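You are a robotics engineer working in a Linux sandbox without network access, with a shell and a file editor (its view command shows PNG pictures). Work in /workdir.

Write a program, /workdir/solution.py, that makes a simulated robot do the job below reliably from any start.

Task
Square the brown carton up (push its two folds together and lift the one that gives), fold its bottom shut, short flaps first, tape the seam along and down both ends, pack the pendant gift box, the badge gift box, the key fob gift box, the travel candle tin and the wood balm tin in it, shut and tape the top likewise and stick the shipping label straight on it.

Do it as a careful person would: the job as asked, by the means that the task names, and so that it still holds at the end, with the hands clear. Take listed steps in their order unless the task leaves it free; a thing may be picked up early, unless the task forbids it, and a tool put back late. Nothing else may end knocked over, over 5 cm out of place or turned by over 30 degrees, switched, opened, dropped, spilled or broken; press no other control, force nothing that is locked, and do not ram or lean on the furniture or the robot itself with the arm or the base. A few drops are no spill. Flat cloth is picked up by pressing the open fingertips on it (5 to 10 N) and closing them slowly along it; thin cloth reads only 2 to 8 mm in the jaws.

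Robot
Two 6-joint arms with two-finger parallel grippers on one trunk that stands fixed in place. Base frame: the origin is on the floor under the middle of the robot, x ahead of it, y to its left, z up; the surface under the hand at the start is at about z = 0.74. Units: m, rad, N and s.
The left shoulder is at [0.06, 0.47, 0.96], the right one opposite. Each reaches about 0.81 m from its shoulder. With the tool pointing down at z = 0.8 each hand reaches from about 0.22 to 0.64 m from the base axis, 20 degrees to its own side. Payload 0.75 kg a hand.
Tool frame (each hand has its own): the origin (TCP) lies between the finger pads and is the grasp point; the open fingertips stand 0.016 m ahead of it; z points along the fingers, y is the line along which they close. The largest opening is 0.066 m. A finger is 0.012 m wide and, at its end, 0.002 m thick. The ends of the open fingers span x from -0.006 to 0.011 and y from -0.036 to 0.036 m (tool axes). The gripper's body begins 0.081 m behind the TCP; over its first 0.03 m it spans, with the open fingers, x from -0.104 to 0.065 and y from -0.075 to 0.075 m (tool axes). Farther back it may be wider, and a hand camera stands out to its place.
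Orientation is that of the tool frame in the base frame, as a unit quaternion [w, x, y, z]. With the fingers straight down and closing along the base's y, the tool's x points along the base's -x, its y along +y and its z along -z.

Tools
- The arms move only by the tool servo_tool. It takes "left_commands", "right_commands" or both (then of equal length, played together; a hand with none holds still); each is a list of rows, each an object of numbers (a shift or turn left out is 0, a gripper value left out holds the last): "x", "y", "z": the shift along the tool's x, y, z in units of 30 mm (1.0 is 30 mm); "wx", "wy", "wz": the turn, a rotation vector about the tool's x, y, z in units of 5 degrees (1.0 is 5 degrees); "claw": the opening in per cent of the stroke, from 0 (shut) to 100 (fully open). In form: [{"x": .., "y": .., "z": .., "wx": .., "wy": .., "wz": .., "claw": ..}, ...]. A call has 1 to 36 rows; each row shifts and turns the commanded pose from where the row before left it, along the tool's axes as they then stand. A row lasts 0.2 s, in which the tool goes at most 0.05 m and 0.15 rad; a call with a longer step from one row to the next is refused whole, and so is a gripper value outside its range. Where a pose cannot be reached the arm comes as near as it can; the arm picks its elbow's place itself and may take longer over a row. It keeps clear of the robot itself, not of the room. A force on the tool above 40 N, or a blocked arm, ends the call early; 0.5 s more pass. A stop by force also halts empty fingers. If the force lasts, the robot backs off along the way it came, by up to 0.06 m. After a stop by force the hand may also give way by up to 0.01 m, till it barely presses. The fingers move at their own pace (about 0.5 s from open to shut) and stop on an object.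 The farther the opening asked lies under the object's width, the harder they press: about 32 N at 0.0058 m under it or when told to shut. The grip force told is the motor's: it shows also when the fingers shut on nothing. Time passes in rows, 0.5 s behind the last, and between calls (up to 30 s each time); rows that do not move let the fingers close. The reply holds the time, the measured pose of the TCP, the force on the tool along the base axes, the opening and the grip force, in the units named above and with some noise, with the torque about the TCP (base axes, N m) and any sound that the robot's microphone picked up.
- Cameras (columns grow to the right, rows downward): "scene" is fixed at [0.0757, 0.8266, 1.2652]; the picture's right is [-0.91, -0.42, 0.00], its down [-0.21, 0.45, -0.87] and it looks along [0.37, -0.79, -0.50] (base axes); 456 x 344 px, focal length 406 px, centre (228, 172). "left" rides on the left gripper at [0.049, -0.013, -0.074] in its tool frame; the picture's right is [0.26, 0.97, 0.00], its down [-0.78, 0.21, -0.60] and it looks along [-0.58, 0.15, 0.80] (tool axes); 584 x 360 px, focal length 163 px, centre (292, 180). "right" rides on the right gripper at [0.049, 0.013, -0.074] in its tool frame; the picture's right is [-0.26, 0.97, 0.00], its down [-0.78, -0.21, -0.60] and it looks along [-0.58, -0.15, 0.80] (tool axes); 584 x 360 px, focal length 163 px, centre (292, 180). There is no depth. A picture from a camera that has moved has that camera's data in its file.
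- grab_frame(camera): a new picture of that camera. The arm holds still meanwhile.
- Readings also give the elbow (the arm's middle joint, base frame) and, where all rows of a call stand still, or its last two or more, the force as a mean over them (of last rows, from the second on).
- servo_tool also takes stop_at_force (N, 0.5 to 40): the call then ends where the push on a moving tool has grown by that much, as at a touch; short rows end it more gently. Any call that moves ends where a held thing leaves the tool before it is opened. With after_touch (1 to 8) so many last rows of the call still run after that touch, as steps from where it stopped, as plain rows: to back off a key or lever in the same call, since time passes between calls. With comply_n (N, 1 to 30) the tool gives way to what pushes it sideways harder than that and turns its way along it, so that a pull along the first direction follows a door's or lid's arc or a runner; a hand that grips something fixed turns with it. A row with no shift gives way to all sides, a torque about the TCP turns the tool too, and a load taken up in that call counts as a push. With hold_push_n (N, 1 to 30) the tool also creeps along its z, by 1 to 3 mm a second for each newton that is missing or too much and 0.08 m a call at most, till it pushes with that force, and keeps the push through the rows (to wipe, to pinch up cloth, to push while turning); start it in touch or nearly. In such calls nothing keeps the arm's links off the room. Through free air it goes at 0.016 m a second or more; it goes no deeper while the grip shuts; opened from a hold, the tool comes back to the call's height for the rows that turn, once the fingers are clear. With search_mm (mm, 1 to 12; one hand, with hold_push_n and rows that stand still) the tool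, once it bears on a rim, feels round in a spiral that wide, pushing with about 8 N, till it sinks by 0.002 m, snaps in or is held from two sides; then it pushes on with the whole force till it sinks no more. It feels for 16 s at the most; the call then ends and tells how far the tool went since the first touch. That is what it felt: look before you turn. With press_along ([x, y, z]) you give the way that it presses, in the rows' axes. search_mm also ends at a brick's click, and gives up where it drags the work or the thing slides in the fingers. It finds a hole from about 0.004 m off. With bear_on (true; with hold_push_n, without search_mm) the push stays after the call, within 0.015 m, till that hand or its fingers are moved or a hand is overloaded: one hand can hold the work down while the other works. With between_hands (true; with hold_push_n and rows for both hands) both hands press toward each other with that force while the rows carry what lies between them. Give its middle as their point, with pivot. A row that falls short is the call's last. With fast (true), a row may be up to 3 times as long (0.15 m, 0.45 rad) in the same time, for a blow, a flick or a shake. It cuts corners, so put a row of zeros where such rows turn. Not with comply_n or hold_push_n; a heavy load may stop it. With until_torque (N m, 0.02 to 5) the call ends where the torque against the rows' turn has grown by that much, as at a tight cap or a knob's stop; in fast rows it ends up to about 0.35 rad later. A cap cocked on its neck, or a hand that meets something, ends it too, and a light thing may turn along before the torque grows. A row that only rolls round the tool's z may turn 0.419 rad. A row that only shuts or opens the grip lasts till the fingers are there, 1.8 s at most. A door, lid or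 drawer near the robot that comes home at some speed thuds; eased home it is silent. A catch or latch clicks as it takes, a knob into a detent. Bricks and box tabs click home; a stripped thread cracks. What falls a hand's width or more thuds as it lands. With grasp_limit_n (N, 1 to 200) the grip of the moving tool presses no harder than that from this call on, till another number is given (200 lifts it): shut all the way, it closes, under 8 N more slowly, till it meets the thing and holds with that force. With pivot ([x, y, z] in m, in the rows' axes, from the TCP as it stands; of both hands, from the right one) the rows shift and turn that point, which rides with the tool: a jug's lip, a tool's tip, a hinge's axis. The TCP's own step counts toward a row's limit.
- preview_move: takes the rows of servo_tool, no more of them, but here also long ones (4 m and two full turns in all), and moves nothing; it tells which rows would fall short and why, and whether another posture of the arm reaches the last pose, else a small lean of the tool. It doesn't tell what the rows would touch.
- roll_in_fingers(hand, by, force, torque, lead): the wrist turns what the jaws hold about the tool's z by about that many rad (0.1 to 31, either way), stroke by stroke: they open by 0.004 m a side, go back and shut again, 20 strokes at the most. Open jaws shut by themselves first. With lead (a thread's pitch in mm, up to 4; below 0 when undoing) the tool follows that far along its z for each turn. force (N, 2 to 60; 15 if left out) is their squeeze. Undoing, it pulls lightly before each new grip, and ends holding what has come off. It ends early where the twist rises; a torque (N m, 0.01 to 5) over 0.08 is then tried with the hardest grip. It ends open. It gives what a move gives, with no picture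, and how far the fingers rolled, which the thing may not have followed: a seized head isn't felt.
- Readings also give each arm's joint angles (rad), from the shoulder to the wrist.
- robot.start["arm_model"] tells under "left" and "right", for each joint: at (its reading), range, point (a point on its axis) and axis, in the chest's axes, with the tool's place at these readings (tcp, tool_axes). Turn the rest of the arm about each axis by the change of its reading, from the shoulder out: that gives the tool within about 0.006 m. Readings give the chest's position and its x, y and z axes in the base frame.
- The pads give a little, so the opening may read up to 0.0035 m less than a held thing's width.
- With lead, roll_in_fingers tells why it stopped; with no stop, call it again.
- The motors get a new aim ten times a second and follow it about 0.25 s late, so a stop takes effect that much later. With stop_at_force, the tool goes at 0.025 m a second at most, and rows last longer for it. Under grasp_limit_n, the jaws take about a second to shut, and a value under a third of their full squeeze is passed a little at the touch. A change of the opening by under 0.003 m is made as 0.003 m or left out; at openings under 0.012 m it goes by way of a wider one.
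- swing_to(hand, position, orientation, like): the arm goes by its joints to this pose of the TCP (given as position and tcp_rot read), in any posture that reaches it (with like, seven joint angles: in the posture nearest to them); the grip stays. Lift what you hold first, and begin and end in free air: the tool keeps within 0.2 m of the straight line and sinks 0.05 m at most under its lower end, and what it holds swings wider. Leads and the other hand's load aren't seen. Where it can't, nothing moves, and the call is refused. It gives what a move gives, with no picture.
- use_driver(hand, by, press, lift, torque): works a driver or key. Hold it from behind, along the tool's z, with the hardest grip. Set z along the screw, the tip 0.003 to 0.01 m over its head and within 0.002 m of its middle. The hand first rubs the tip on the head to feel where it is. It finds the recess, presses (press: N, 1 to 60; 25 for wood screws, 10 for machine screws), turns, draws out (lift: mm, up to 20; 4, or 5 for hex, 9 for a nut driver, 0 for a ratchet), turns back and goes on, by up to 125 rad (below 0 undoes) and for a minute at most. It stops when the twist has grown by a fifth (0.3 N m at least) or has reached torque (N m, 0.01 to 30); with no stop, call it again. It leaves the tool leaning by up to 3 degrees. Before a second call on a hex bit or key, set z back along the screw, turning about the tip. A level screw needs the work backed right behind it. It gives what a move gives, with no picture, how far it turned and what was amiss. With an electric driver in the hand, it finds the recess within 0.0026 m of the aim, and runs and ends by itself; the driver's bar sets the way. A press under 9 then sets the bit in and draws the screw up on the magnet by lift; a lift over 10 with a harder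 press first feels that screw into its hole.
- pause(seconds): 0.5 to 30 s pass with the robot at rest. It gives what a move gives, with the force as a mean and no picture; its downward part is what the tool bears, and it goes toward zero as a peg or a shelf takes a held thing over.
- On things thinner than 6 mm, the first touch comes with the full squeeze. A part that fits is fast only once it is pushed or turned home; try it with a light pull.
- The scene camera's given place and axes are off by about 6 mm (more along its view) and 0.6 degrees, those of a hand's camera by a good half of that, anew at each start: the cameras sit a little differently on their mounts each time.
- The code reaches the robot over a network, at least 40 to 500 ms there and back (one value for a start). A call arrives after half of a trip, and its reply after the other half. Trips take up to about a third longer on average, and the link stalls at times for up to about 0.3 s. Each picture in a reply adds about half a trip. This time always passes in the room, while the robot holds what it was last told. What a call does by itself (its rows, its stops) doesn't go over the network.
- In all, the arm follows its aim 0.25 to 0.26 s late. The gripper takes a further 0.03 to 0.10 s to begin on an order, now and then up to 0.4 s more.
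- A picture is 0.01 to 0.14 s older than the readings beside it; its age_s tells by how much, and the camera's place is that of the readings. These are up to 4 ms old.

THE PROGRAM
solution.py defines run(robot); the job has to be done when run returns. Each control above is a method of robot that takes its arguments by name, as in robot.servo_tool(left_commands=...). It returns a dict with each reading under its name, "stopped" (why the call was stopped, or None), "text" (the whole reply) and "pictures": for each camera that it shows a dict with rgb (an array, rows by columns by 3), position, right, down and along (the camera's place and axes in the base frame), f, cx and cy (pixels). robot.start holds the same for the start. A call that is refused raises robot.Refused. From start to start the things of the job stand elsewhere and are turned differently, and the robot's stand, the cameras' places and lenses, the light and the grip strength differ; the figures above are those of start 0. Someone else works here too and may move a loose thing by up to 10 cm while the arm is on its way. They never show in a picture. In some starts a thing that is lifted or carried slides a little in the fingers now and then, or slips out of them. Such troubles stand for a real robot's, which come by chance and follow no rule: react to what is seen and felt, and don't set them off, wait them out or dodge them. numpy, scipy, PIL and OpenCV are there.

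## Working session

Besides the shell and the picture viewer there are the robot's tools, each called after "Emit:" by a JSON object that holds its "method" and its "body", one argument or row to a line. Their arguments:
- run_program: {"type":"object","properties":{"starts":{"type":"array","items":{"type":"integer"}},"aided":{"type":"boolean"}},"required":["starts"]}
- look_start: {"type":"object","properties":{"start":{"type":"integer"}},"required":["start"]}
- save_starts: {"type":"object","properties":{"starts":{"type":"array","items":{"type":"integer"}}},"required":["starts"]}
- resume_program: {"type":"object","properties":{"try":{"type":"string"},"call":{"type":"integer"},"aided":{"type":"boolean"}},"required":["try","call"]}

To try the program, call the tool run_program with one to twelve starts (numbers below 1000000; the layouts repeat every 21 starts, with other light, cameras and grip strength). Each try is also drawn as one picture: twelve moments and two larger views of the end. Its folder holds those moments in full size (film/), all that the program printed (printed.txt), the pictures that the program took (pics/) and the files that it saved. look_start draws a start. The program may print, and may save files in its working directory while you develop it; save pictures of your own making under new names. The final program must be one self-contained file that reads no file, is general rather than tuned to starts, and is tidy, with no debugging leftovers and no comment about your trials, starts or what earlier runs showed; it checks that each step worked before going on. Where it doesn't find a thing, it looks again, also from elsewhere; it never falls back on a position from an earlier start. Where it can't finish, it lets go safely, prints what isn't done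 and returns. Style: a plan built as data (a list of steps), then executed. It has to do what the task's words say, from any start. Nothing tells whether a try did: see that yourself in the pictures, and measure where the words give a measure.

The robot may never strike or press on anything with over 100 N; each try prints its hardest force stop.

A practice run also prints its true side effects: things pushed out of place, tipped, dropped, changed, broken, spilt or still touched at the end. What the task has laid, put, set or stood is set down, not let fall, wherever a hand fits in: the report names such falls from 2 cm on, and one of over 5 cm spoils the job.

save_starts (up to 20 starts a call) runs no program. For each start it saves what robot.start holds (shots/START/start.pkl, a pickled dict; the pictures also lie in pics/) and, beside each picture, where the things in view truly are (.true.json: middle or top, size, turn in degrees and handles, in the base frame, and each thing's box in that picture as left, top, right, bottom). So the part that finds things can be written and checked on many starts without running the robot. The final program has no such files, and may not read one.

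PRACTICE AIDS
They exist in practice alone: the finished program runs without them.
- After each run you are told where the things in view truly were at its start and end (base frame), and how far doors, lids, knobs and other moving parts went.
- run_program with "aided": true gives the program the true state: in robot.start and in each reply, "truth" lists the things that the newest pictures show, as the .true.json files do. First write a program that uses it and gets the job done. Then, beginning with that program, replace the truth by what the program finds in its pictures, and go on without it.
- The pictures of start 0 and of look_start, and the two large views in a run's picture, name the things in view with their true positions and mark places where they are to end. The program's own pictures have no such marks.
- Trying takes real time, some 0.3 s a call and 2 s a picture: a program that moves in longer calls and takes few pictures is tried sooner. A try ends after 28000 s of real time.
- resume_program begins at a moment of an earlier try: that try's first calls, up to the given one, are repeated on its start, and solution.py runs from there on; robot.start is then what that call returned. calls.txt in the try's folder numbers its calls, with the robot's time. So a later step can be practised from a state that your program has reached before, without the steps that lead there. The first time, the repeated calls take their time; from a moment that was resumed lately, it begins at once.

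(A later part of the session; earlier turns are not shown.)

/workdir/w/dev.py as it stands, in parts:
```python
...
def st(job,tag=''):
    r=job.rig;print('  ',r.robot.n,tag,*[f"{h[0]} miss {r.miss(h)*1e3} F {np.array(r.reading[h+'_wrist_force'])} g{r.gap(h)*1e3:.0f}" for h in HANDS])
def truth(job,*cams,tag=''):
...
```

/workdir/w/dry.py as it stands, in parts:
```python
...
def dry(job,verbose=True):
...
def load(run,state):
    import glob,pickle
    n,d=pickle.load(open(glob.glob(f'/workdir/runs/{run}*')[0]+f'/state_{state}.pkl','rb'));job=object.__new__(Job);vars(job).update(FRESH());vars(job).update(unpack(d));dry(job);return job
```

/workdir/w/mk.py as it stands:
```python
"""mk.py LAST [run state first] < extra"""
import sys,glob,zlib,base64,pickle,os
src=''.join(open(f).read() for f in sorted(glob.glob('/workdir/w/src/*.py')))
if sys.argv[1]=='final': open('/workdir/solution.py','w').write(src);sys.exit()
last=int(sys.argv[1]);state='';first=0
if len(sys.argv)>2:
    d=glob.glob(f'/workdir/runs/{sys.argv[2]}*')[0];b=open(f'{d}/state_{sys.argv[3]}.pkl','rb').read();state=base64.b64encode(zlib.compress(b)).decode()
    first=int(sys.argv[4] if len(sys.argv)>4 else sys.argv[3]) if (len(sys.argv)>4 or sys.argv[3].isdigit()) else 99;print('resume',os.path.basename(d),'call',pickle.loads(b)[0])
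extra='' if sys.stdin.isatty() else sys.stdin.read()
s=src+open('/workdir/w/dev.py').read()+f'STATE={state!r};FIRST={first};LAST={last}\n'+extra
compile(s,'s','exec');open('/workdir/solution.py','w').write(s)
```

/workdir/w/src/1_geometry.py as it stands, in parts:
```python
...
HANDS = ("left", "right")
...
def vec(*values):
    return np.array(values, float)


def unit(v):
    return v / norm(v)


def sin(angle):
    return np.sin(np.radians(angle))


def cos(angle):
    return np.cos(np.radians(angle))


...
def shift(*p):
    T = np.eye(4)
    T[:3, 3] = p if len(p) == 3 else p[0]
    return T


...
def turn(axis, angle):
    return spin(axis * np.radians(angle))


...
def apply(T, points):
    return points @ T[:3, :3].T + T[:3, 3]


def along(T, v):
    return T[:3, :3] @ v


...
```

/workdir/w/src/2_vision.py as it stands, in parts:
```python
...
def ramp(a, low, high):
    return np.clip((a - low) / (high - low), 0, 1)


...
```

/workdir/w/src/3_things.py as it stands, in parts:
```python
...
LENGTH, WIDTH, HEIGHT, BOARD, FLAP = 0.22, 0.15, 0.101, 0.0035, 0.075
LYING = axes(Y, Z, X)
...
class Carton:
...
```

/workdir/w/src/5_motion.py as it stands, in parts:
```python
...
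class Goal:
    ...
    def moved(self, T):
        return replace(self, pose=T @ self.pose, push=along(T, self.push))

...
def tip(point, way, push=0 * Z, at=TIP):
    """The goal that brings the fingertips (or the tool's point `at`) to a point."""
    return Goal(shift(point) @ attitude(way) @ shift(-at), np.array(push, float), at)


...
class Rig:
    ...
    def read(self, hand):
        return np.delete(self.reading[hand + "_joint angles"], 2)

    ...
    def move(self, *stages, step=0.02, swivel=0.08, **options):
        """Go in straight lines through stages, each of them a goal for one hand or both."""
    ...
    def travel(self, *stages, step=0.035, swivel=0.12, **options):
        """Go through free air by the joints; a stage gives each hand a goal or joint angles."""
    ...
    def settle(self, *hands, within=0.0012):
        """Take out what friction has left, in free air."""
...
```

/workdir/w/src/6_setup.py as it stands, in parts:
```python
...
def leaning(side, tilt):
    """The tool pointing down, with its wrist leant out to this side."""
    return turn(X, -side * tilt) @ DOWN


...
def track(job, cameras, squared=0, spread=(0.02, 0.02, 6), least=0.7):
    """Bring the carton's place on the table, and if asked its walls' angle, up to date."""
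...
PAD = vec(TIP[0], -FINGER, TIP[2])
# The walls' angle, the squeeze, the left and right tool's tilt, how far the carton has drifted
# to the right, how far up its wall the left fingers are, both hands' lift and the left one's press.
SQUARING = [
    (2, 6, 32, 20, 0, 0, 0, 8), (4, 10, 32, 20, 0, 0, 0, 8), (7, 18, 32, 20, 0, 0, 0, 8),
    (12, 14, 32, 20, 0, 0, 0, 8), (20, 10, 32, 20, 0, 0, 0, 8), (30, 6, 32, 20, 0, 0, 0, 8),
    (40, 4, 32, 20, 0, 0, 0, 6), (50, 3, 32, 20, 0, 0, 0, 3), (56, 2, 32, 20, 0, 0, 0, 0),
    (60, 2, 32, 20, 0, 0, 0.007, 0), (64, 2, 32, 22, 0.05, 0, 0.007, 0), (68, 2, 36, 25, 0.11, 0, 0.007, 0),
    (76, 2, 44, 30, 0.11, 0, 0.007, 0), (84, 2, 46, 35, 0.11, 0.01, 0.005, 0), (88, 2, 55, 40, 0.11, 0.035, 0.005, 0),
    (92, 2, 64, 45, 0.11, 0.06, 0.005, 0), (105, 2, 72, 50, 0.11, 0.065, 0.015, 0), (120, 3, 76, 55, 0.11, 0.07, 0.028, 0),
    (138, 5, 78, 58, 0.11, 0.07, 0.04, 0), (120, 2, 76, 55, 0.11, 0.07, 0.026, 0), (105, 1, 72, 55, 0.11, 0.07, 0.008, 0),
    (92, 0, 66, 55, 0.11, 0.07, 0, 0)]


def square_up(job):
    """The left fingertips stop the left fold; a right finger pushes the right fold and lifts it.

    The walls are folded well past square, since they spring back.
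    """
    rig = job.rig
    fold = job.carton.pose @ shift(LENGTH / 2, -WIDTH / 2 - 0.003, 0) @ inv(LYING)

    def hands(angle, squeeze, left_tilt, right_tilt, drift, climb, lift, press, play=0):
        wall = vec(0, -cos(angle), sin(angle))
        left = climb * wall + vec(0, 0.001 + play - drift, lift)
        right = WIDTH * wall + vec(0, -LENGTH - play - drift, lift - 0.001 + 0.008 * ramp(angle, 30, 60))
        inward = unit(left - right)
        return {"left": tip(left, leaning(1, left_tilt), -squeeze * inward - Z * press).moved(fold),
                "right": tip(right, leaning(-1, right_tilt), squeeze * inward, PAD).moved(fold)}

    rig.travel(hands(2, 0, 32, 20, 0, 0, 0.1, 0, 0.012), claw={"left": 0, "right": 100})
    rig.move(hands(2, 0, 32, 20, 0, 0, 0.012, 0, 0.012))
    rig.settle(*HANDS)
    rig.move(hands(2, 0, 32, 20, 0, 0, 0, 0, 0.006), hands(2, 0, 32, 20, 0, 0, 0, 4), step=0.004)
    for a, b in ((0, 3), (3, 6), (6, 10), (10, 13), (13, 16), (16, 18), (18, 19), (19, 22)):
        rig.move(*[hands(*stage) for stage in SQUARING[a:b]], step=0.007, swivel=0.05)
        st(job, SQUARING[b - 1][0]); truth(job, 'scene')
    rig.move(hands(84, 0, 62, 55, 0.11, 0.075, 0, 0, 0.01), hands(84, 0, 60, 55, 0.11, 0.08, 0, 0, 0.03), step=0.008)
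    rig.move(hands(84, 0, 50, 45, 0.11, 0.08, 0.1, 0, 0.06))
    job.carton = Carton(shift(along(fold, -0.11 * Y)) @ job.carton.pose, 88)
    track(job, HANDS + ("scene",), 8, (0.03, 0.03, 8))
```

```bash
cd /workdir; for r in 022 023 024 025; do echo == $r; grep '>>' runs/${r}_start14/printed.txt | sed -E 's/; (le|ri|ba|fr)(to|bo) -?[0-9.]+//g' | cut -c1-110 | tail -7; done; for r in 028 029 030 031 032 033 034 035 036; do echo == $r; grep '>>' runs/${r}_start14/printed.txt | sed -E 's/c \[.*wall/wall/' | cut -c1-80 | tr '\n' '|'; echo; done
```

```text
== 022
== 023
   >> 12 C [0.428, 0.1, 0.742] yaw -89.0 tilt 0; lewa 2
   >> 21 C [0.428, 0.1, 0.742] yaw -89.0 tilt 0; lewa 2
== 024
   >> 17 C [0.426, 0.119, 0.742] yaw -88.0 tilt 0; lewa 34; riwa 34; bawa 146
   >> 20 C [0.423, 0.125, 0.742] yaw -89.0 tilt 0; bawa 159.2; riwa 20.8; lewa 20.8
   >> 24 C [0.423, 0.125, 0.742] yaw -89.0 tilt 0; bawa 159.2; riwa 20.8; lewa 20.8
   >> 26 C [0.423, 0.125, 0.742] yaw -89.0 tilt 0; bawa 159.2; lewa 20.8; riwa 20.8
   >> 28 C [0.423, 0.125, 0.742] yaw -89.0 tilt 0; bawa 159.2; lewa 20.8
   >> 30 C [0.423, 0.125, 0.742] yaw -89.0 tilt 0; bawa 159.2; riwa 20.8; lewa 20.8
   >> 33 C [0.423, 0.125, 0.742] yaw -89.0 tilt 0; bawa 159.2; riwa 20.8; lewa 20.8
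== 025
   >> 1 C [0.426, 0.116, 0.748] yaw -88.0 tilt 3; lewa 63.5; bawa 116.5; riwa 63.5
   >> 3 C [0.426, 0.122, 0.742] yaw -88.0 tilt 0; lewa 25.8; bawa 154.2
   >> 5 C [0.427, 0.119, 0.75] yaw -89.0 tilt 4; lewa 60.6; bawa 119.5; riwa 60.6
   >> 7 C [0.425, 0.126, 0.742] yaw -88.0 tilt 0; lewa 25.9; bawa 154.2
== 028
   >> 1 wall 85.8 |   >> 6 wall 90.4 |   >> 8 wall 89.9 |   >> 10 wall 90.5 |   >> 12 wall 89.0 |   >> 14 wall 88.8 |   >> 18 wall 88.8 rb 85.6 lb 83.9|   >> 20 wall 88.8 rb 130.8 lb 133.3|   >> 22 wall 88.7 lb 72.8 rb 71.8|
== 029
   >> 1 wall 88.7 lb 72.8 rb 71.8|   >> 6 wall 88.7 lb 72.8 rb 71.8 ft 2|   >> 8 wall 88.7 lb 72.8 rb 71.8 ft 2|   >> 10 wall 88.7 lb 72.8 rb 71.8 ft 2|   >> 12 wall 87.4 lb 77.8 rb 71.7 ft 1.7|   >> 14 wall 87.4 lb 79.8 rb 71.7 ft 1.2|
== 030
   >> 1 wall 88.7 lb 72.8 rb 71.8|   >> 6 wall 89.9 bb 9.2 fb 9.2 lb 72.8 rb 72.2|   >> 8 wall 90.3 fb 7.5 bb 7.3 lb 72.8 rb 72.1|   >> 10 wall 90.3 fb 7.3 bb 6.7 lb 72.8 rb 71.9|   >> 12 wall 90.5 fb 6.6 bb 7 lb 72.8 rb 71.8 ft 1.1|
== 031
   >> 1 wall 88.7 lb 72.8 rb 71.8|   >> 4 wall 88.7 rb 104.1 lb 103.4|   >> 6 wall 88.6 rb 125.5 lb 126.5|   >> 8 wall 89.2 lb 140.1 rb 151.6|   >> 10 wall 88.7 lb 154.7 rb 152.4|   >> 13 wall 88.4 rb 85.1 lb 86.8|
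== 032
   >> 1 wall 88.4 rb 85.1 lb 86.8|   >> 6 wall 91.7 fb 12 bb 9.6 rb 85.1 lb 86.7|   >> 8 wall 91.9 fb 22.4 bb 90.3 rb 90 lb 90 ft -5|   >> 10 wall 91.9 fb 20.9 bb 90.3 rb 90 lb 90 ft -10.2|   >> 12 wall 92.4 bb 50.8 fb 9.1 rb 87.5 lb 88.7|
== 033
   >> 1 wall 88.7 lb 154.7 rb 152.4|   >> 3 wall 89.5 lb 152.9 rb 152.9|   >> 6 wall 89.4 rb 88.2 lb 90.1|   >> 12 wall 87.4 bb 9.6 fb 24.4 lb 90 rb 88.1 bt 3.1|   >> 14 wall 87.4 fb 90.3 bb 2.4 lb 90 rb 90|   >> 16 wall 87.4 bb 1.5 fb 48.7 rb 89.1 lb 90 bt -1.1 ft 1.7|
== 034
   >> 1 wall 88.7 lb 72.8 rb 71.8|   >> 6 wall 89.0 rb 172 lb 171.6|   >> 8 wall 89.8 rb 172 lb 172|   >> 11 wall 89.7 rb 101.9 lb 101.6|   >> 17 wall 87.4 fb 21.6 bb 11.6 lb 101.6 rb 101.8 bt 3.5|   >> 19 wall 87.4 fb 90.6 bb 6.1 lb 101.6 rb 101.7|   >> 21 wall 87.4 bb 1.5 fb 48.5 rb 101.6 lb 101.6 bt -1.1|
== 035
   >> 3 wall 89.7 lb 101.6 rb 101.9 ft 1.4|   >> 4 wall 89.7 lb 101.6 rb 101.9|   >> 6 wall 89.7 lb 101.6 rb 101.9|   >> 8 wall 87.4 lb 101.6 rb 101.8|   >> 10 wall 87.4 fb 4.7 bb 3.3 lb 101.6 rb 101.8|   >> 12 wall 87.4 fb 9.9 bb 7.6 lb 101.6 rb 101.8 bt 1.4|   >> 14 wall 87.4 fb 18 bb 12.4 lb 101.6 rb 101.8 bt 3|   >> 16 wall 87.4 fb 29.1 bb 16.6 lb 101.6 rb 101.8 bt 3|   >> 18 wall 87.4 fb 35.5 bb 37.6 lb 101.6 rb 101.8 ft 1.1|
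== 036
   >> 1 wall 89.7 lb 101.6 rb 101.9|   >> 3 wall 87.5 fb 40.9 bb 38.7 lb 101.6 rb 101.8|   >> 5 wall 87.4 fb 90.6 bb 78.8 lb 101.6 rb 101.8 ft -3.2|   >> 7 wall 87.4 fb 90.6 bb 90.6 lb 101.6 rb 101.8 bt 5.3|   >> 9 wall 87.4 fb 51 bb 48.3 lb 101.6 rb 101.8|   >> 13 wall 87.4 lb 101.6 fb 63 bb 58.4 rb 101.8|   >> 15 wall 87.4 lb 101.6 fb 73.8 bb 70.1 rb 101.8|   >> 17 wall 87.4 lb 101.6 fb 78.5 bb 75.4 rb 101.8|   >> 19 wall 87.4 lb 101.6 fb 85.1 bb 82.7 rb 101.8|
```

View /workdir/runs/051_start14/film.png

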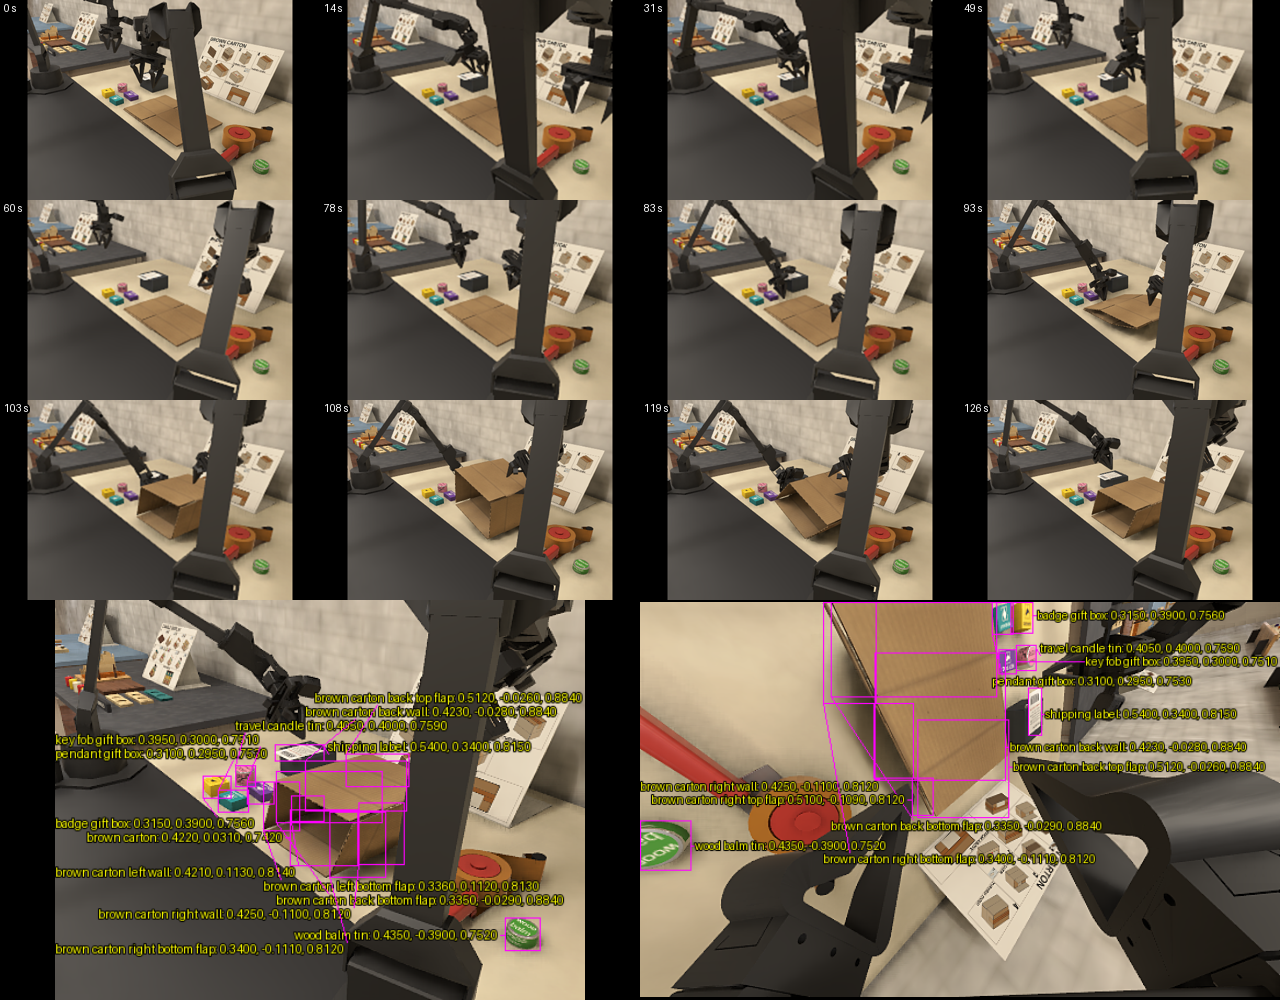

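```bash
cd /workdir; python3 - <<'E'
s=open('w/src/6_setup.py').read()
a=s.index("# The walls' angle, the squeeze")
s=s[:a]+'''# The walls' angle, the squeeze, the left and right tool's tilt, how far the carton has drifted
# to the right, how far it is tipped up on the left, both hands' lift and the left one's press.
SQUARING = [
    (2, 6, 32, 20, 0, 0, 0, 8), (4, 10, 32, 20, 0, 0, 0, 8), (7, 18, 32, 20, 0, 0, 0, 8),
    (12, 14, 32, 20, 0, 0, 0, 8), (20, 10, 32, 20, 0, 0, 0, 8), (30, 6, 32, 20, 0, 0, 0, 8),
    (40, 4, 32, 20, 0, 0, 0, 6), (50, 3, 32, 20, 0, 0, 0, 3), (56, 3, 32, 20, 0, 0, 0, 0),
    (60, 3, 32, 20, 0, 0, 0.007, 0), (64, 3, 32, 22, 0.05, 0, 0.007, 0), (68, 3, 36, 25, 0.11, 0, 0.007, 0),
    (80, 3, 44, 35, 0.11, 4, 0.005, 0), (92, 3, 50, 42, 0.11, 10, 0.005, 0), (105, 3, 56, 48, 0.11, 16, 0.005, 0),
    (120, 3, 62, 54, 0.11, 21, 0.005, 0), (137, 4, 68, 58, 0.11, 25, 0.005, 0)]


def square_up(job, extra=0):
    """The left fingertips stop the left fold; a right finger pushes the right fold and lifts it.

    The walls are folded well past square, since they spring back.
    """
    rig = job.rig
    fold = job.carton.pose @ shift(-LENGTH / 2, -WIDTH / 2 - 0.003, 0) @ inv(LYING)

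    def hands(angle, squeeze, left_tilt, right_tilt, drift, tipped, lift, press, play=0):
        T = shift(0, -drift, lift) @ turn(X, tipped)
        left = apply(T, vec(0, LENGTH + 0.001 + play, 0))
        right = apply(T, vec(0, -WIDTH * cos(angle) - play, WIDTH * sin(angle) - 0.001 + 0.005 * ramp(angle, 30, 60)))
        inward = unit(left - right)
        return {"left": tip(left, leaning(1, left_tilt), -squeeze * inward - Z * press).moved(fold),
                "right": tip(right, leaning(-1, right_tilt), squeeze * inward, PAD).moved(fold)}

    rig.travel(hands(2, 0, 32, 20, 0, 0, 0.1, 0, 0.012), claw={"left": 0, "right": 100})
    rig.move(hands(2, 0, 32, 20, 0, 0, 0.012, 0, 0.012))
    rig.settle(*HANDS)
    rig.move(hands(2, 0, 32, 20, 0, 0, 0, 0, 0.006), hands(2, 0, 32, 20, 0, 0, 0, 4), step=0.004)
    def part(*stages):
        rig.move(*[hands(*stage) for stage in stages], step=0.007, swivel=0.05)
        st(job, stages[-1][:2]); truth(job, 'scene')
    part(*SQUARING[:13]); part(*SQUARING[13:15]); part(*SQUARING[15:])
    for force in (0, 9, 16):
        if force:
            part(*SQUARING[13:], (137, force) + SQUARING[-1][2:])
        part(*SQUARING[-2:-4:-1]); part(SQUARING[-4]); part((86, 1, 46, 38, 0.11, 2, 0.002, 0)); part((78, 0, 44, 35, 0.11, 0, 0.001, 0)); part((66, 0, 44, 35, 0.11, 0, 0.001, 0))
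    rig.move(hands(66, 0, 44, 35, 0.11, 0, 0.003, 0, 0.015), step=0.008)
    rig.move(hands(66, 0, 44, 35, 0.11, 0, 0.15, 0, 0.04))
    job.carton = Carton(shift(along(fold, -0.11 * Y)) @ job.carton.pose, 88)
    track(job, HANDS + ("scene",), 8, (0.03, 0.03, 8))

'''
open('w/src/6_setup.py','w').write(s)
E
python3 w/mk.py 2 050_start14 2 </dev/null; python3 - <<'E'
exec(open('/workdir/w/dry.py').read())
job=load('050_start14',2);square_up(job)
E
```

```text
resume 050_start14 call 33
  line [814, 812] left 48 rows to [427.1 118.5 771.9] q [0.53, 0.7, 1.78, 1.3, 0.67, -0.54] low 0.769
  line [818, 812] left 5 rows to [427.1 119.3 760.8] q [0.51, 0.73, 1.78, 1.38, 0.69, -0.64] low 0.754
  line [818, 812] left 3 rows to [427.1 119.  752.5] q [0.52, 0.75, 1.77, 1.35, 0.66, -0.61] low 0.749
  line [818, 812] left 5 rows to [427.1 119.  752.5] q [0.52, 0.75, 1.77, 1.35, 0.66, -0.61] low 0.749
  line [817, 812] left 20 rows to [427.2 102.1 844.4] q [0.46, 0.66, 1.85, 1.71, 0.99, -0.88] low 0.754
  line [818, 812] left 5 rows to [427.1 119.3 760.8] q [0.51, 0.73, 1.78, 1.38, 0.69, -0.64] low 0.754
  line [818, 812] left 3 rows to [427.1 119.  752.5] q [0.52, 0.75, 1.77, 1.35, 0.66, -0.61] low 0.749
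  line [818, 812] left 5 rows to [427.1 119.  752.5] q [0.52, 0.75, 1.77, 1.35, 0.66, -0.61] low 0.749
  line [817, 812] left 20 rows to [427.2 102.1 844.4] q [0.46, 0.66, 1.85, 1.71, 0.99, -0.88] low 0.754
  line [818, 812] left 5 rows to [427.1 119.3 760.8] q [0.51, 0.73, 1.78, 1.38, 0.69, -0.64] low 0.754
  line [818, 812] left 3 rows to [427.1 119.  752.5] q [0.52, 0.75, 1.77, 1.35, 0.66, -0.61] low 0.749
  line [818, 812] left 5 rows to [427.1 119.  752.5] q [0.52, 0.75, 1.77, 1.35, 0.66, -0.61] low 0.749
  line [819] left 2 rows to [427.  134.  754.5] q [0.49, 0.73, 1.8, 1.34, 0.68, -0.64] low 0.750
  line [820] left 8 rows to [426.9 159.  901.5] q [0.44, 0.36, 1.84, 0.99, 0.85, -0.21] low 0.770
```

Emit:
{"method": "resume_program", "body": {
  "try": "050_start14",
  "call": 33,
  "aided": true
}}

```text
start 14: the program ran to its end; ended at 165 s after 52 calls; force stops 0; side effects: none; picture: runs/052_start14/film.png
truly, at the start (base frame, m): brown carton middle [0.425, 0.105, 0.742], turned -90.0 degrees; pendant gift box middle [0.31, 0.295, 0.753], turned -86.0 degrees; brown carton inside top [0.38, 0.105, 0.818], turned -90.0 degrees; badge gift box middle [0.315, 0.39, 0.756], turned -96.0 degrees; key fob gift box middle [0.395, 0.3, 0.751], turned -93.0 degrees; travel candle tin middle [0.405, 0.4, 0.759], turned -90.0 degrees; wood balm tin middle [0.435, -0.39, 0.752], turned -90.0 degrees; shipping label middle [0.54, 0.34, 0.815], turned -90.0 degrees; brown carton back bottom flap middle [0.336, -0.045, 0.751], turned to 0.0 degrees (shut 90.0, open 0.0); brown carton right bottom flap middle [0.34, -0.08, 0.744], turned to -0.0 degrees (shut 90.0, open 0.0); brown carton front bottom flap middle [0.336, 0.105,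 0.742], turned to 0.0 degrees (shut 90.0, open 0.0); brown carton back wall middle [0.425, -0.045, 0.751], turned to 178.0 degrees (shut 90.0, open 0.0); brown carton left bottom flap middle [0.34, 0.14, 0.748], turned to 0.0 degrees (shut 90.0, open 0.0); brown carton left wall middle [0.425, 0.14, 0.748], turned to 2.0 degrees (shut 90.0, open 0.0); brown carton back top flap middle [0.514, -0.045, 0.751], turned to 0.0 degrees (shut 90.0, open 0.0); label feeder middle [0.566, 0.34, 0.777], turned -90.0 degrees
truly, at the end (base frame, m): brown carton middle [0.426, -0.01, 0.742], turned -90.0 degrees; pendant gift box middle [0.31, 0.295, 0.753], turned -86.0 degrees; badge gift box middle [0.315, 0.39, 0.756], turned -96.0 degrees; key fob gift box middle [0.395, 0.3, 0.751], turned -93.0 degrees; travel candle tin middle [0.405, 0.4, 0.759], turned -90.0 degrees; wood balm tin middle [0.435, -0.39, 0.752], turned -90.0 degrees; shipping label middle [0.54, 0.34, 0.815], turned -90.0 degrees; brown carton left wall middle [0.426, 0.07, 0.813], turned to 65.3 degrees (shut 90.0, open 0.0); brown carton left top flap middle [0.511, 0.07, 0.813], turned to 0.0 degrees (shut 90.0, open 0.0); brown carton left bottom flap middle [0.341, 0.07, 0.813], turned to 0.0 degrees (shut 90.0, open 0.0); brown carton back wall middle [0.426, -0.073, 0.882], turned to 114.7 degrees (shut 90.0, open 0.0); brown carton back top flap middle [0.515, -0.073, 0.882], turned to 0.0 degrees (shut 90.0, open 0.0); brown carton back bottom flap middle [0.337, -0.073, 0.882], turned to 0.0 degrees (shut 90.0, open 0.0); brown carton front top flap middle [0.515, -0.01, 0.742], turned to 0.0 degrees (shut 90.0, open 0.0); brown carton front bottom flap middle [0.337, -0.01, 0.742], turned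 to -0.0 degrees (shut 90.0, open 0.0); brown carton right wall middle [0.426, -0.153, 0.811], turned to 65.3 degrees (shut 90.0, open 0.0)
truly, parts that move: brown carton back bottom flap turns from 90 (shut) to 0 (open) degrees: 0 at the start, 0 to 0 on the way, 0 at the end; brown carton right bottom flap turns from 90 (shut) to 0 (open) degrees: -0 at the start, -0 to -0 on the way, 0 at the end; brown carton front bottom flap turns from 90 (shut) to 0 (open) degrees: 0 at the start, 0 to 0 on the way, -0 at the end; brown carton back wall turns from 90 (shut) to 0 (open) degrees: 178 at the start, 45 to 178 on the way, 114.7 at the end; brown carton left bottom flap turns from 90 (shut) to 0 (open) degrees: 0 at the start, 0 to 0 on the way, 0 at the end; brown carton left wall turns from 90 (shut) to 0 (open) degrees: 2 at the start, 2 to 135 on the way, 65.3 at the end; brown carton back top flap turns from 90 (shut) to 0 (open) degrees: 0 at the start, 0 to 0 on the way, 0 at the end; brown carton left top flap turns from 90 (shut) to 0 (open) degrees: 0 at the start, 0 to 0 on the way, 0 at the end
8  front [0.426, -0.01, 0.742] yaw 0.0 tilt 0 est [424.1 106.9 742. ] 0.2 2 wall 65.5
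   59 (105, 3) l miss [-4.2 -6.9  4.8] F [-4.1  2.8  0. ] g0 r miss [-6.4  5.8  0.6] F [ 5.5  4.  -3. ] g66
   >> 60  front [0.426, -0.01, 0.742] yaw 0.0 tilt 0 est [424.1 106.9 742. ] 0.2 2 wall 65.5
   61 (92, 3) l miss [-3.9 -6.5  4. ] F [-5.2  3.7  3.6] g0 r miss [-4.5  4.9 -0. ] F [-0.2  0.5 -4.1] g66
   >> 62  front [0.426, -0.01, 0.742] yaw 0.0 tilt 0 est [424.1 106.9 742. ] 0.2 2 wall 65.5
   63 (86, 1) l miss [-2.2 -2.4  0.8] F [-3.8  2.   2.5] g0 r miss [-2.7  1.  -0.2] F [-5.6 -4.7  0.4] g66
   >> 64  front [0.426, -0.01, 0.742] yaw 0.0 tilt 0 est [424.1 106.9 742. ] 0.2 2 wall 65.5
   65 (78, 0) l miss [-0.6 -0.3  0.8] F [-5.6  4.   3.2] g0 r miss [-0.3  0.9  1.8] F [ 5.8  4.4 -1.7] g66
   >> 66  front [0.426, -0.01, 0.742] yaw 0.0 tilt 0 est [424.1 106.9 742. ] 0.2 2 wall 65.5
   67 (66, 0) l miss [-0.6 -1.   0.1] F [-3.2  1.6  3.3] g0 r miss [-0.3  0.3  1.8] F [ 7.8  4.2 -0.3] g66
   >> 68  front [0.426, -0.01, 0.742] yaw 0.0 tilt 0 est [424.1 106.9 742. ] 0.2 2 wall 65.3
   69 (137, 16) l miss [-26.8 -32.2  14.1] F [-1.   0.2 -4.8] g0 r miss [-34.3  29.1   0.9] F [-5.1 -3.7  0.8] g66
   >> 70  front [0.426, -0.01, 0.742] yaw 0.0 tilt 0 est [424.1 106.9 742. ] 0.2 2 wall 65.3
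   71 (105, 3) l miss [-3.9 -5.9  4.3] F [-3.7  2.1  0.9] g0 r miss [-6.4  6.1  0.1] F [ 5.3  3.6 -2.5] g66
   >> 72  front [0.426, -0.01, 0.742] yaw 0.0 tilt 0 est [424.1 106.9 742. ] 0.2 2 wall 65.3
   73 (92, 3) l miss [-4.1 -5.8  3.1] F [-5.1  3.4  3.1] g0 r miss [-5.   5.6  1.3] F [ 1.   1.1 -3.6] g66
   >> 74  front [0.426, -0.01, 0.742] yaw 0.0 tilt 0 est [424.1 106.9 742. ] 0.2 2 wall 65.3
   75 (86, 1) l miss [-1.2 -1.3  1.2] F [-5.3  2.9  2.6] g0 r miss [-1.9  1.5 -0.1] F [-6.5 -3.5 -1.1] g66
   >> 76  front [0.426, -0.01, 0.742] yaw 0.0 tilt 0 est [424.1 106.9 742. ] 0.2 2 wall 65.3
   77 (78, 0) l miss [-0.6 -0.6  0.2] F [-4.6  2.7  3.4] g0 r miss [-0.7  0.3  1.1] F [ 5.9  4.8 -1.9] g66
   >> 78  front [0.426, -0.01, 0.742] yaw 0.0 tilt 0 est [424.1 106.9 742. ] 0.2 2 wall 65.3
   79 (66, 0) l miss [-0.1 -0.7 -0.4] F [-4.1  2.   2.7] g0 r miss [-0.1  0.5  1.9] F [ 6.8  3.7 -1.5] g66
   >> 80  front [0.426, -0.01, 0.742] yaw 0.0 tilt 0 est [424.1 106.9 742. ] 0.2 2 wall 65.3
      track [ 2.8 -4.8  0.5  4.3] [1.2 0.6 0.5 0.9] 132 0.29
[2] square the carton up: done, call 85, t 162.7
   >> 85  front [0.426, -0.01, 0.742] yaw 0.0 tilt 0 est [424.6  -3.1 742. ] 0.2 88 wall 65.3
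```

```bash
cd /workdir; ls; ls w w/src; wc -l w/src/*; cat runs/052_start14/printed.txt | cut -c1-220 | head -120
```

```text
pics
runs
shots
solution.py
start0
w
w:
a.png
b.png
base.py
bot.py
c.png
c1.py
c2.py
c3.py
c4.py
c5.py
c6.py
c7.py
c8.py
c9.py
camfit.pkl
dev.py
dry.py
g.py
lib.py
mk.py
mk.sh
mont.py
r.py
rect.py
s1.py
s2.py
s3.py
src
stiff.py
t1.py
t2.py
t3.py
t4.py
truth.py
v.py
vis.py

w/src:
1_geometry.py
2_vision.py
3_things.py
4_calibration.py
5_motion.py
6_setup.py
9_plan.py
  174 w/src/1_geometry.py
  181 w/src/2_vision.py
   53 w/src/3_things.py
   74 w/src/4_calibration.py
  201 w/src/5_motion.py
  140 w/src/6_setup.py
   20 w/src/9_plan.py
  843 total
   41 (80, 3) l miss [-3.  -2.2 -1.4] F [ 6.2 -1.4 -6.1] g0 r miss [-1.8  1.2  1.1] F [ 6.4  2.  -1.2] g66
   >> 42  c [424.  -26.5 830.4] yaw 0.5 est-true [  0.2 133.4 -12.4] [-6.5 -0.5 -0.3] wall 80.4
   43 (105, 3) l miss [-3.4 -3.5 -0.9] F [ 7.4 -2.9 -6.1] g0 r miss [-2.4  1.  -0.1] F [ 1.5 -0.6  1.9] g66
   >> 44  front [0.425, -0.012, 0.778] yaw 1.0 tilt 16 est [424.1 106.9 742. ] 0.2 2 wall 106.2
   45 (137, 4) l miss [-0.6  1.8 -0.2] F [0.2 4.2 1.1] g0 r miss [ 0.7 -2.1  0.9] F [-5.7 -8.6  2.7] g66
   >> 46  front [0.427, -0.012, 0.792] yaw 1.0 tilt 26 est [424.1 106.9 742. ] 0.2 2 wall 135.0
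   47 (105, 3) l miss [-4.2 -4.9  1.8] F [-2.3  2.8 -1.2] g0 r miss [-5.2  4.9  0.9] F [ 6.5  3.  -2.2] g66
   >> 48  front [0.424, -0.013, 0.776] yaw 1.0 tilt 18 est [424.1 106.9 742. ] 0.2 2 wall 105.7
   49 (92, 3) l miss [-3.8 -6.5  3.6] F [-5.4  3.5  2.9] g0 r miss [-3.8  4.2  0.4] F [-0.1  1.  -4.2] g66
   >> 50  front [0.425, -0.012, 0.764] yaw 1.0 tilt 12 est [424.1 106.9 742. ] 0.2 2 wall 72.2
   51 (86, 1) l miss [-1.  -2.1  1.4] F [-3.7  2.7  2.9] g0 r miss [-0.9  1.4  0.7] F [-7.2 -4.3 -0.6] g66
   >> 52  front [0.426, -0.01, 0.742] yaw 0.0 tilt 0 est [424.1 106.9 742. ] 0.2 2 wall 71.6
   53 (78, 0) l miss [-0.5 -0.5  0.3] F [-4.3  2.6  3. ] g0 r miss [-1.2 -0.2  1.3] F [ 6.1  4.2 -1.5] g66
   >> 54  front [0.426, -0.01, 0.742] yaw 0.0 tilt 0 est [424.1 106.9 742. ] 0.2 2 wall 71.6
   55 (66, 0) l miss [ 0.2 -0.7  0.2] F [-3.9  1.7  2.2] g0 r miss [-0.2  0.5  1.9] F [ 7.7  4.  -1.3] g66
   >> 56  front [0.426, -0.01, 0.742] yaw 0.0 tilt 0 est [424.1 106.9 742. ] 0.2 2 wall 65.5
   57 (137, 9) l miss [-13.8 -18.8   9.3] F [-0.6  0.5 -4.6] g0 r miss [-18.   16.8   0.4] F [-5.8 -4.1  0.8] g66
   >> 58  front [0.426, -0.01, 0.742] yaw 0.0 tilt 0 est [424.1 106.9 742. ] 0.2 2 wall 65.5
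   59 (105, 3) l miss [-4.2 -6.9  4.8] F [-4.1  2.8  0. ] g0 r miss [-6.4  5.8  0.6] F [ 5.5  4.  -3. ] g66
   >> 60  front [0.426, -0.01, 0.742] yaw 0.0 tilt 0 est [424.1 106.9 742. ] 0.2 2 wall 65.5
   61 (92, 3) l miss [-3.9 -6.5  4. ] F [-5.2  3.7  3.6] g0 r miss [-4.5  4.9 -0. ] F [-0.2  0.5 -4.1] g66
   >> 62  front [0.426, -0.01, 0.742] yaw 0.0 tilt 0 est [424.1 106.9 742. ] 0.2 2 wall 65.5
   63 (86, 1) l miss [-2.2 -2.4  0.8] F [-3.8  2.   2.5] g0 r miss [-2.7  1.  -0.2] F [-5.6 -4.7  0.4] g66
   >> 64  front [0.426, -0.01, 0.742] yaw 0.0 tilt 0 est [424.1 106.9 742. ] 0.2 2 wall 65.5
   65 (78, 0) l miss [-0.6 -0.3  0.8] F [-5.6  4.   3.2] g0 r miss [-0.3  0.9  1.8] F [ 5.8  4.4 -1.7] g66
   >> 66  front [0.426, -0.01, 0.742] yaw 0.0 tilt 0 est [424.1 106.9 742. ] 0.2 2 wall 65.5
   67 (66, 0) l miss [-0.6 -1.   0.1] F [-3.2  1.6  3.3] g0 r miss [-0.3  0.3  1.8] F [ 7.8  4.2 -0.3] g66
   >> 68  front [0.426, -0.01, 0.742] yaw 0.0 tilt 0 est [424.1 106.9 742. ] 0.2 2 wall 65.3
   69 (137, 16) l miss [-26.8 -32.2  14.1] F [-1.   0.2 -4.8] g0 r miss [-34.3  29.1   0.9] F [-5.1 -3.7  0.8] g66
   >> 70  front [0.426, -0.01, 0.742] yaw 0.0 tilt 0 est [424.1 106.9 742. ] 0.2 2 wall 65.3
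   71 (105, 3) l miss [-3.9 -5.9  4.3] F [-3.7  2.1  0.9] g0 r miss [-6.4  6.1  0.1] F [ 5.3  3.6 -2.5] g66
   >> 72  front [0.426, -0.01, 0.742] yaw 0.0 tilt 0 est [424.1 106.9 742. ] 0.2 2 wall 65.3
   73 (92, 3) l miss [-4.1 -5.8  3.1] F [-5.1  3.4  3.1] g0 r miss [-5.   5.6  1.3] F [ 1.   1.1 -3.6] g66
   >> 74  front [0.426, -0.01, 0.742] yaw 0.0 tilt 0 est [424.1 106.9 742. ] 0.2 2 wall 65.3
   75 (86, 1) l miss [-1.2 -1.3  1.2] F [-5.3  2.9  2.6] g0 r miss [-1.9  1.5 -0.1] F [-6.5 -3.5 -1.1] g66
   >> 76  front [0.426, -0.01, 0.742] yaw 0.0 tilt 0 est [424.1 106.9 742. ] 0.2 2 wall 65.3
   77 (78, 0) l miss [-0.6 -0.6  0.2] F [-4.6  2.7  3.4] g0 r miss [-0.7  0.3  1.1] F [ 5.9  4.8 -1.9] g66
   >> 78  front [0.426, -0.01, 0.742] yaw 0.0 tilt 0 est [424.1 106.9 742. ] 0.2 2 wall 65.3
   79 (66, 0) l miss [-0.1 -0.7 -0.4] F [-4.1  2.   2.7] g0 r miss [-0.1  0.5  1.9] F [ 6.8  3.7 -1.5] g66
   >> 80  front [0.426, -0.01, 0.742] yaw 0.0 tilt 0 est [424.1 106.9 742. ] 0.2 2 wall 65.3
      track [ 2.8 -4.8  0.5  4.3] [1.2 0.6 0.5 0.9] 132 0.29
[2] square the carton up: done, call 85, t 162.7
   >> 85  front [0.426, -0.01, 0.742] yaw 0.0 tilt 0 est [424.6  -3.1 742. ] 0.2 88 wall 65.3
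```

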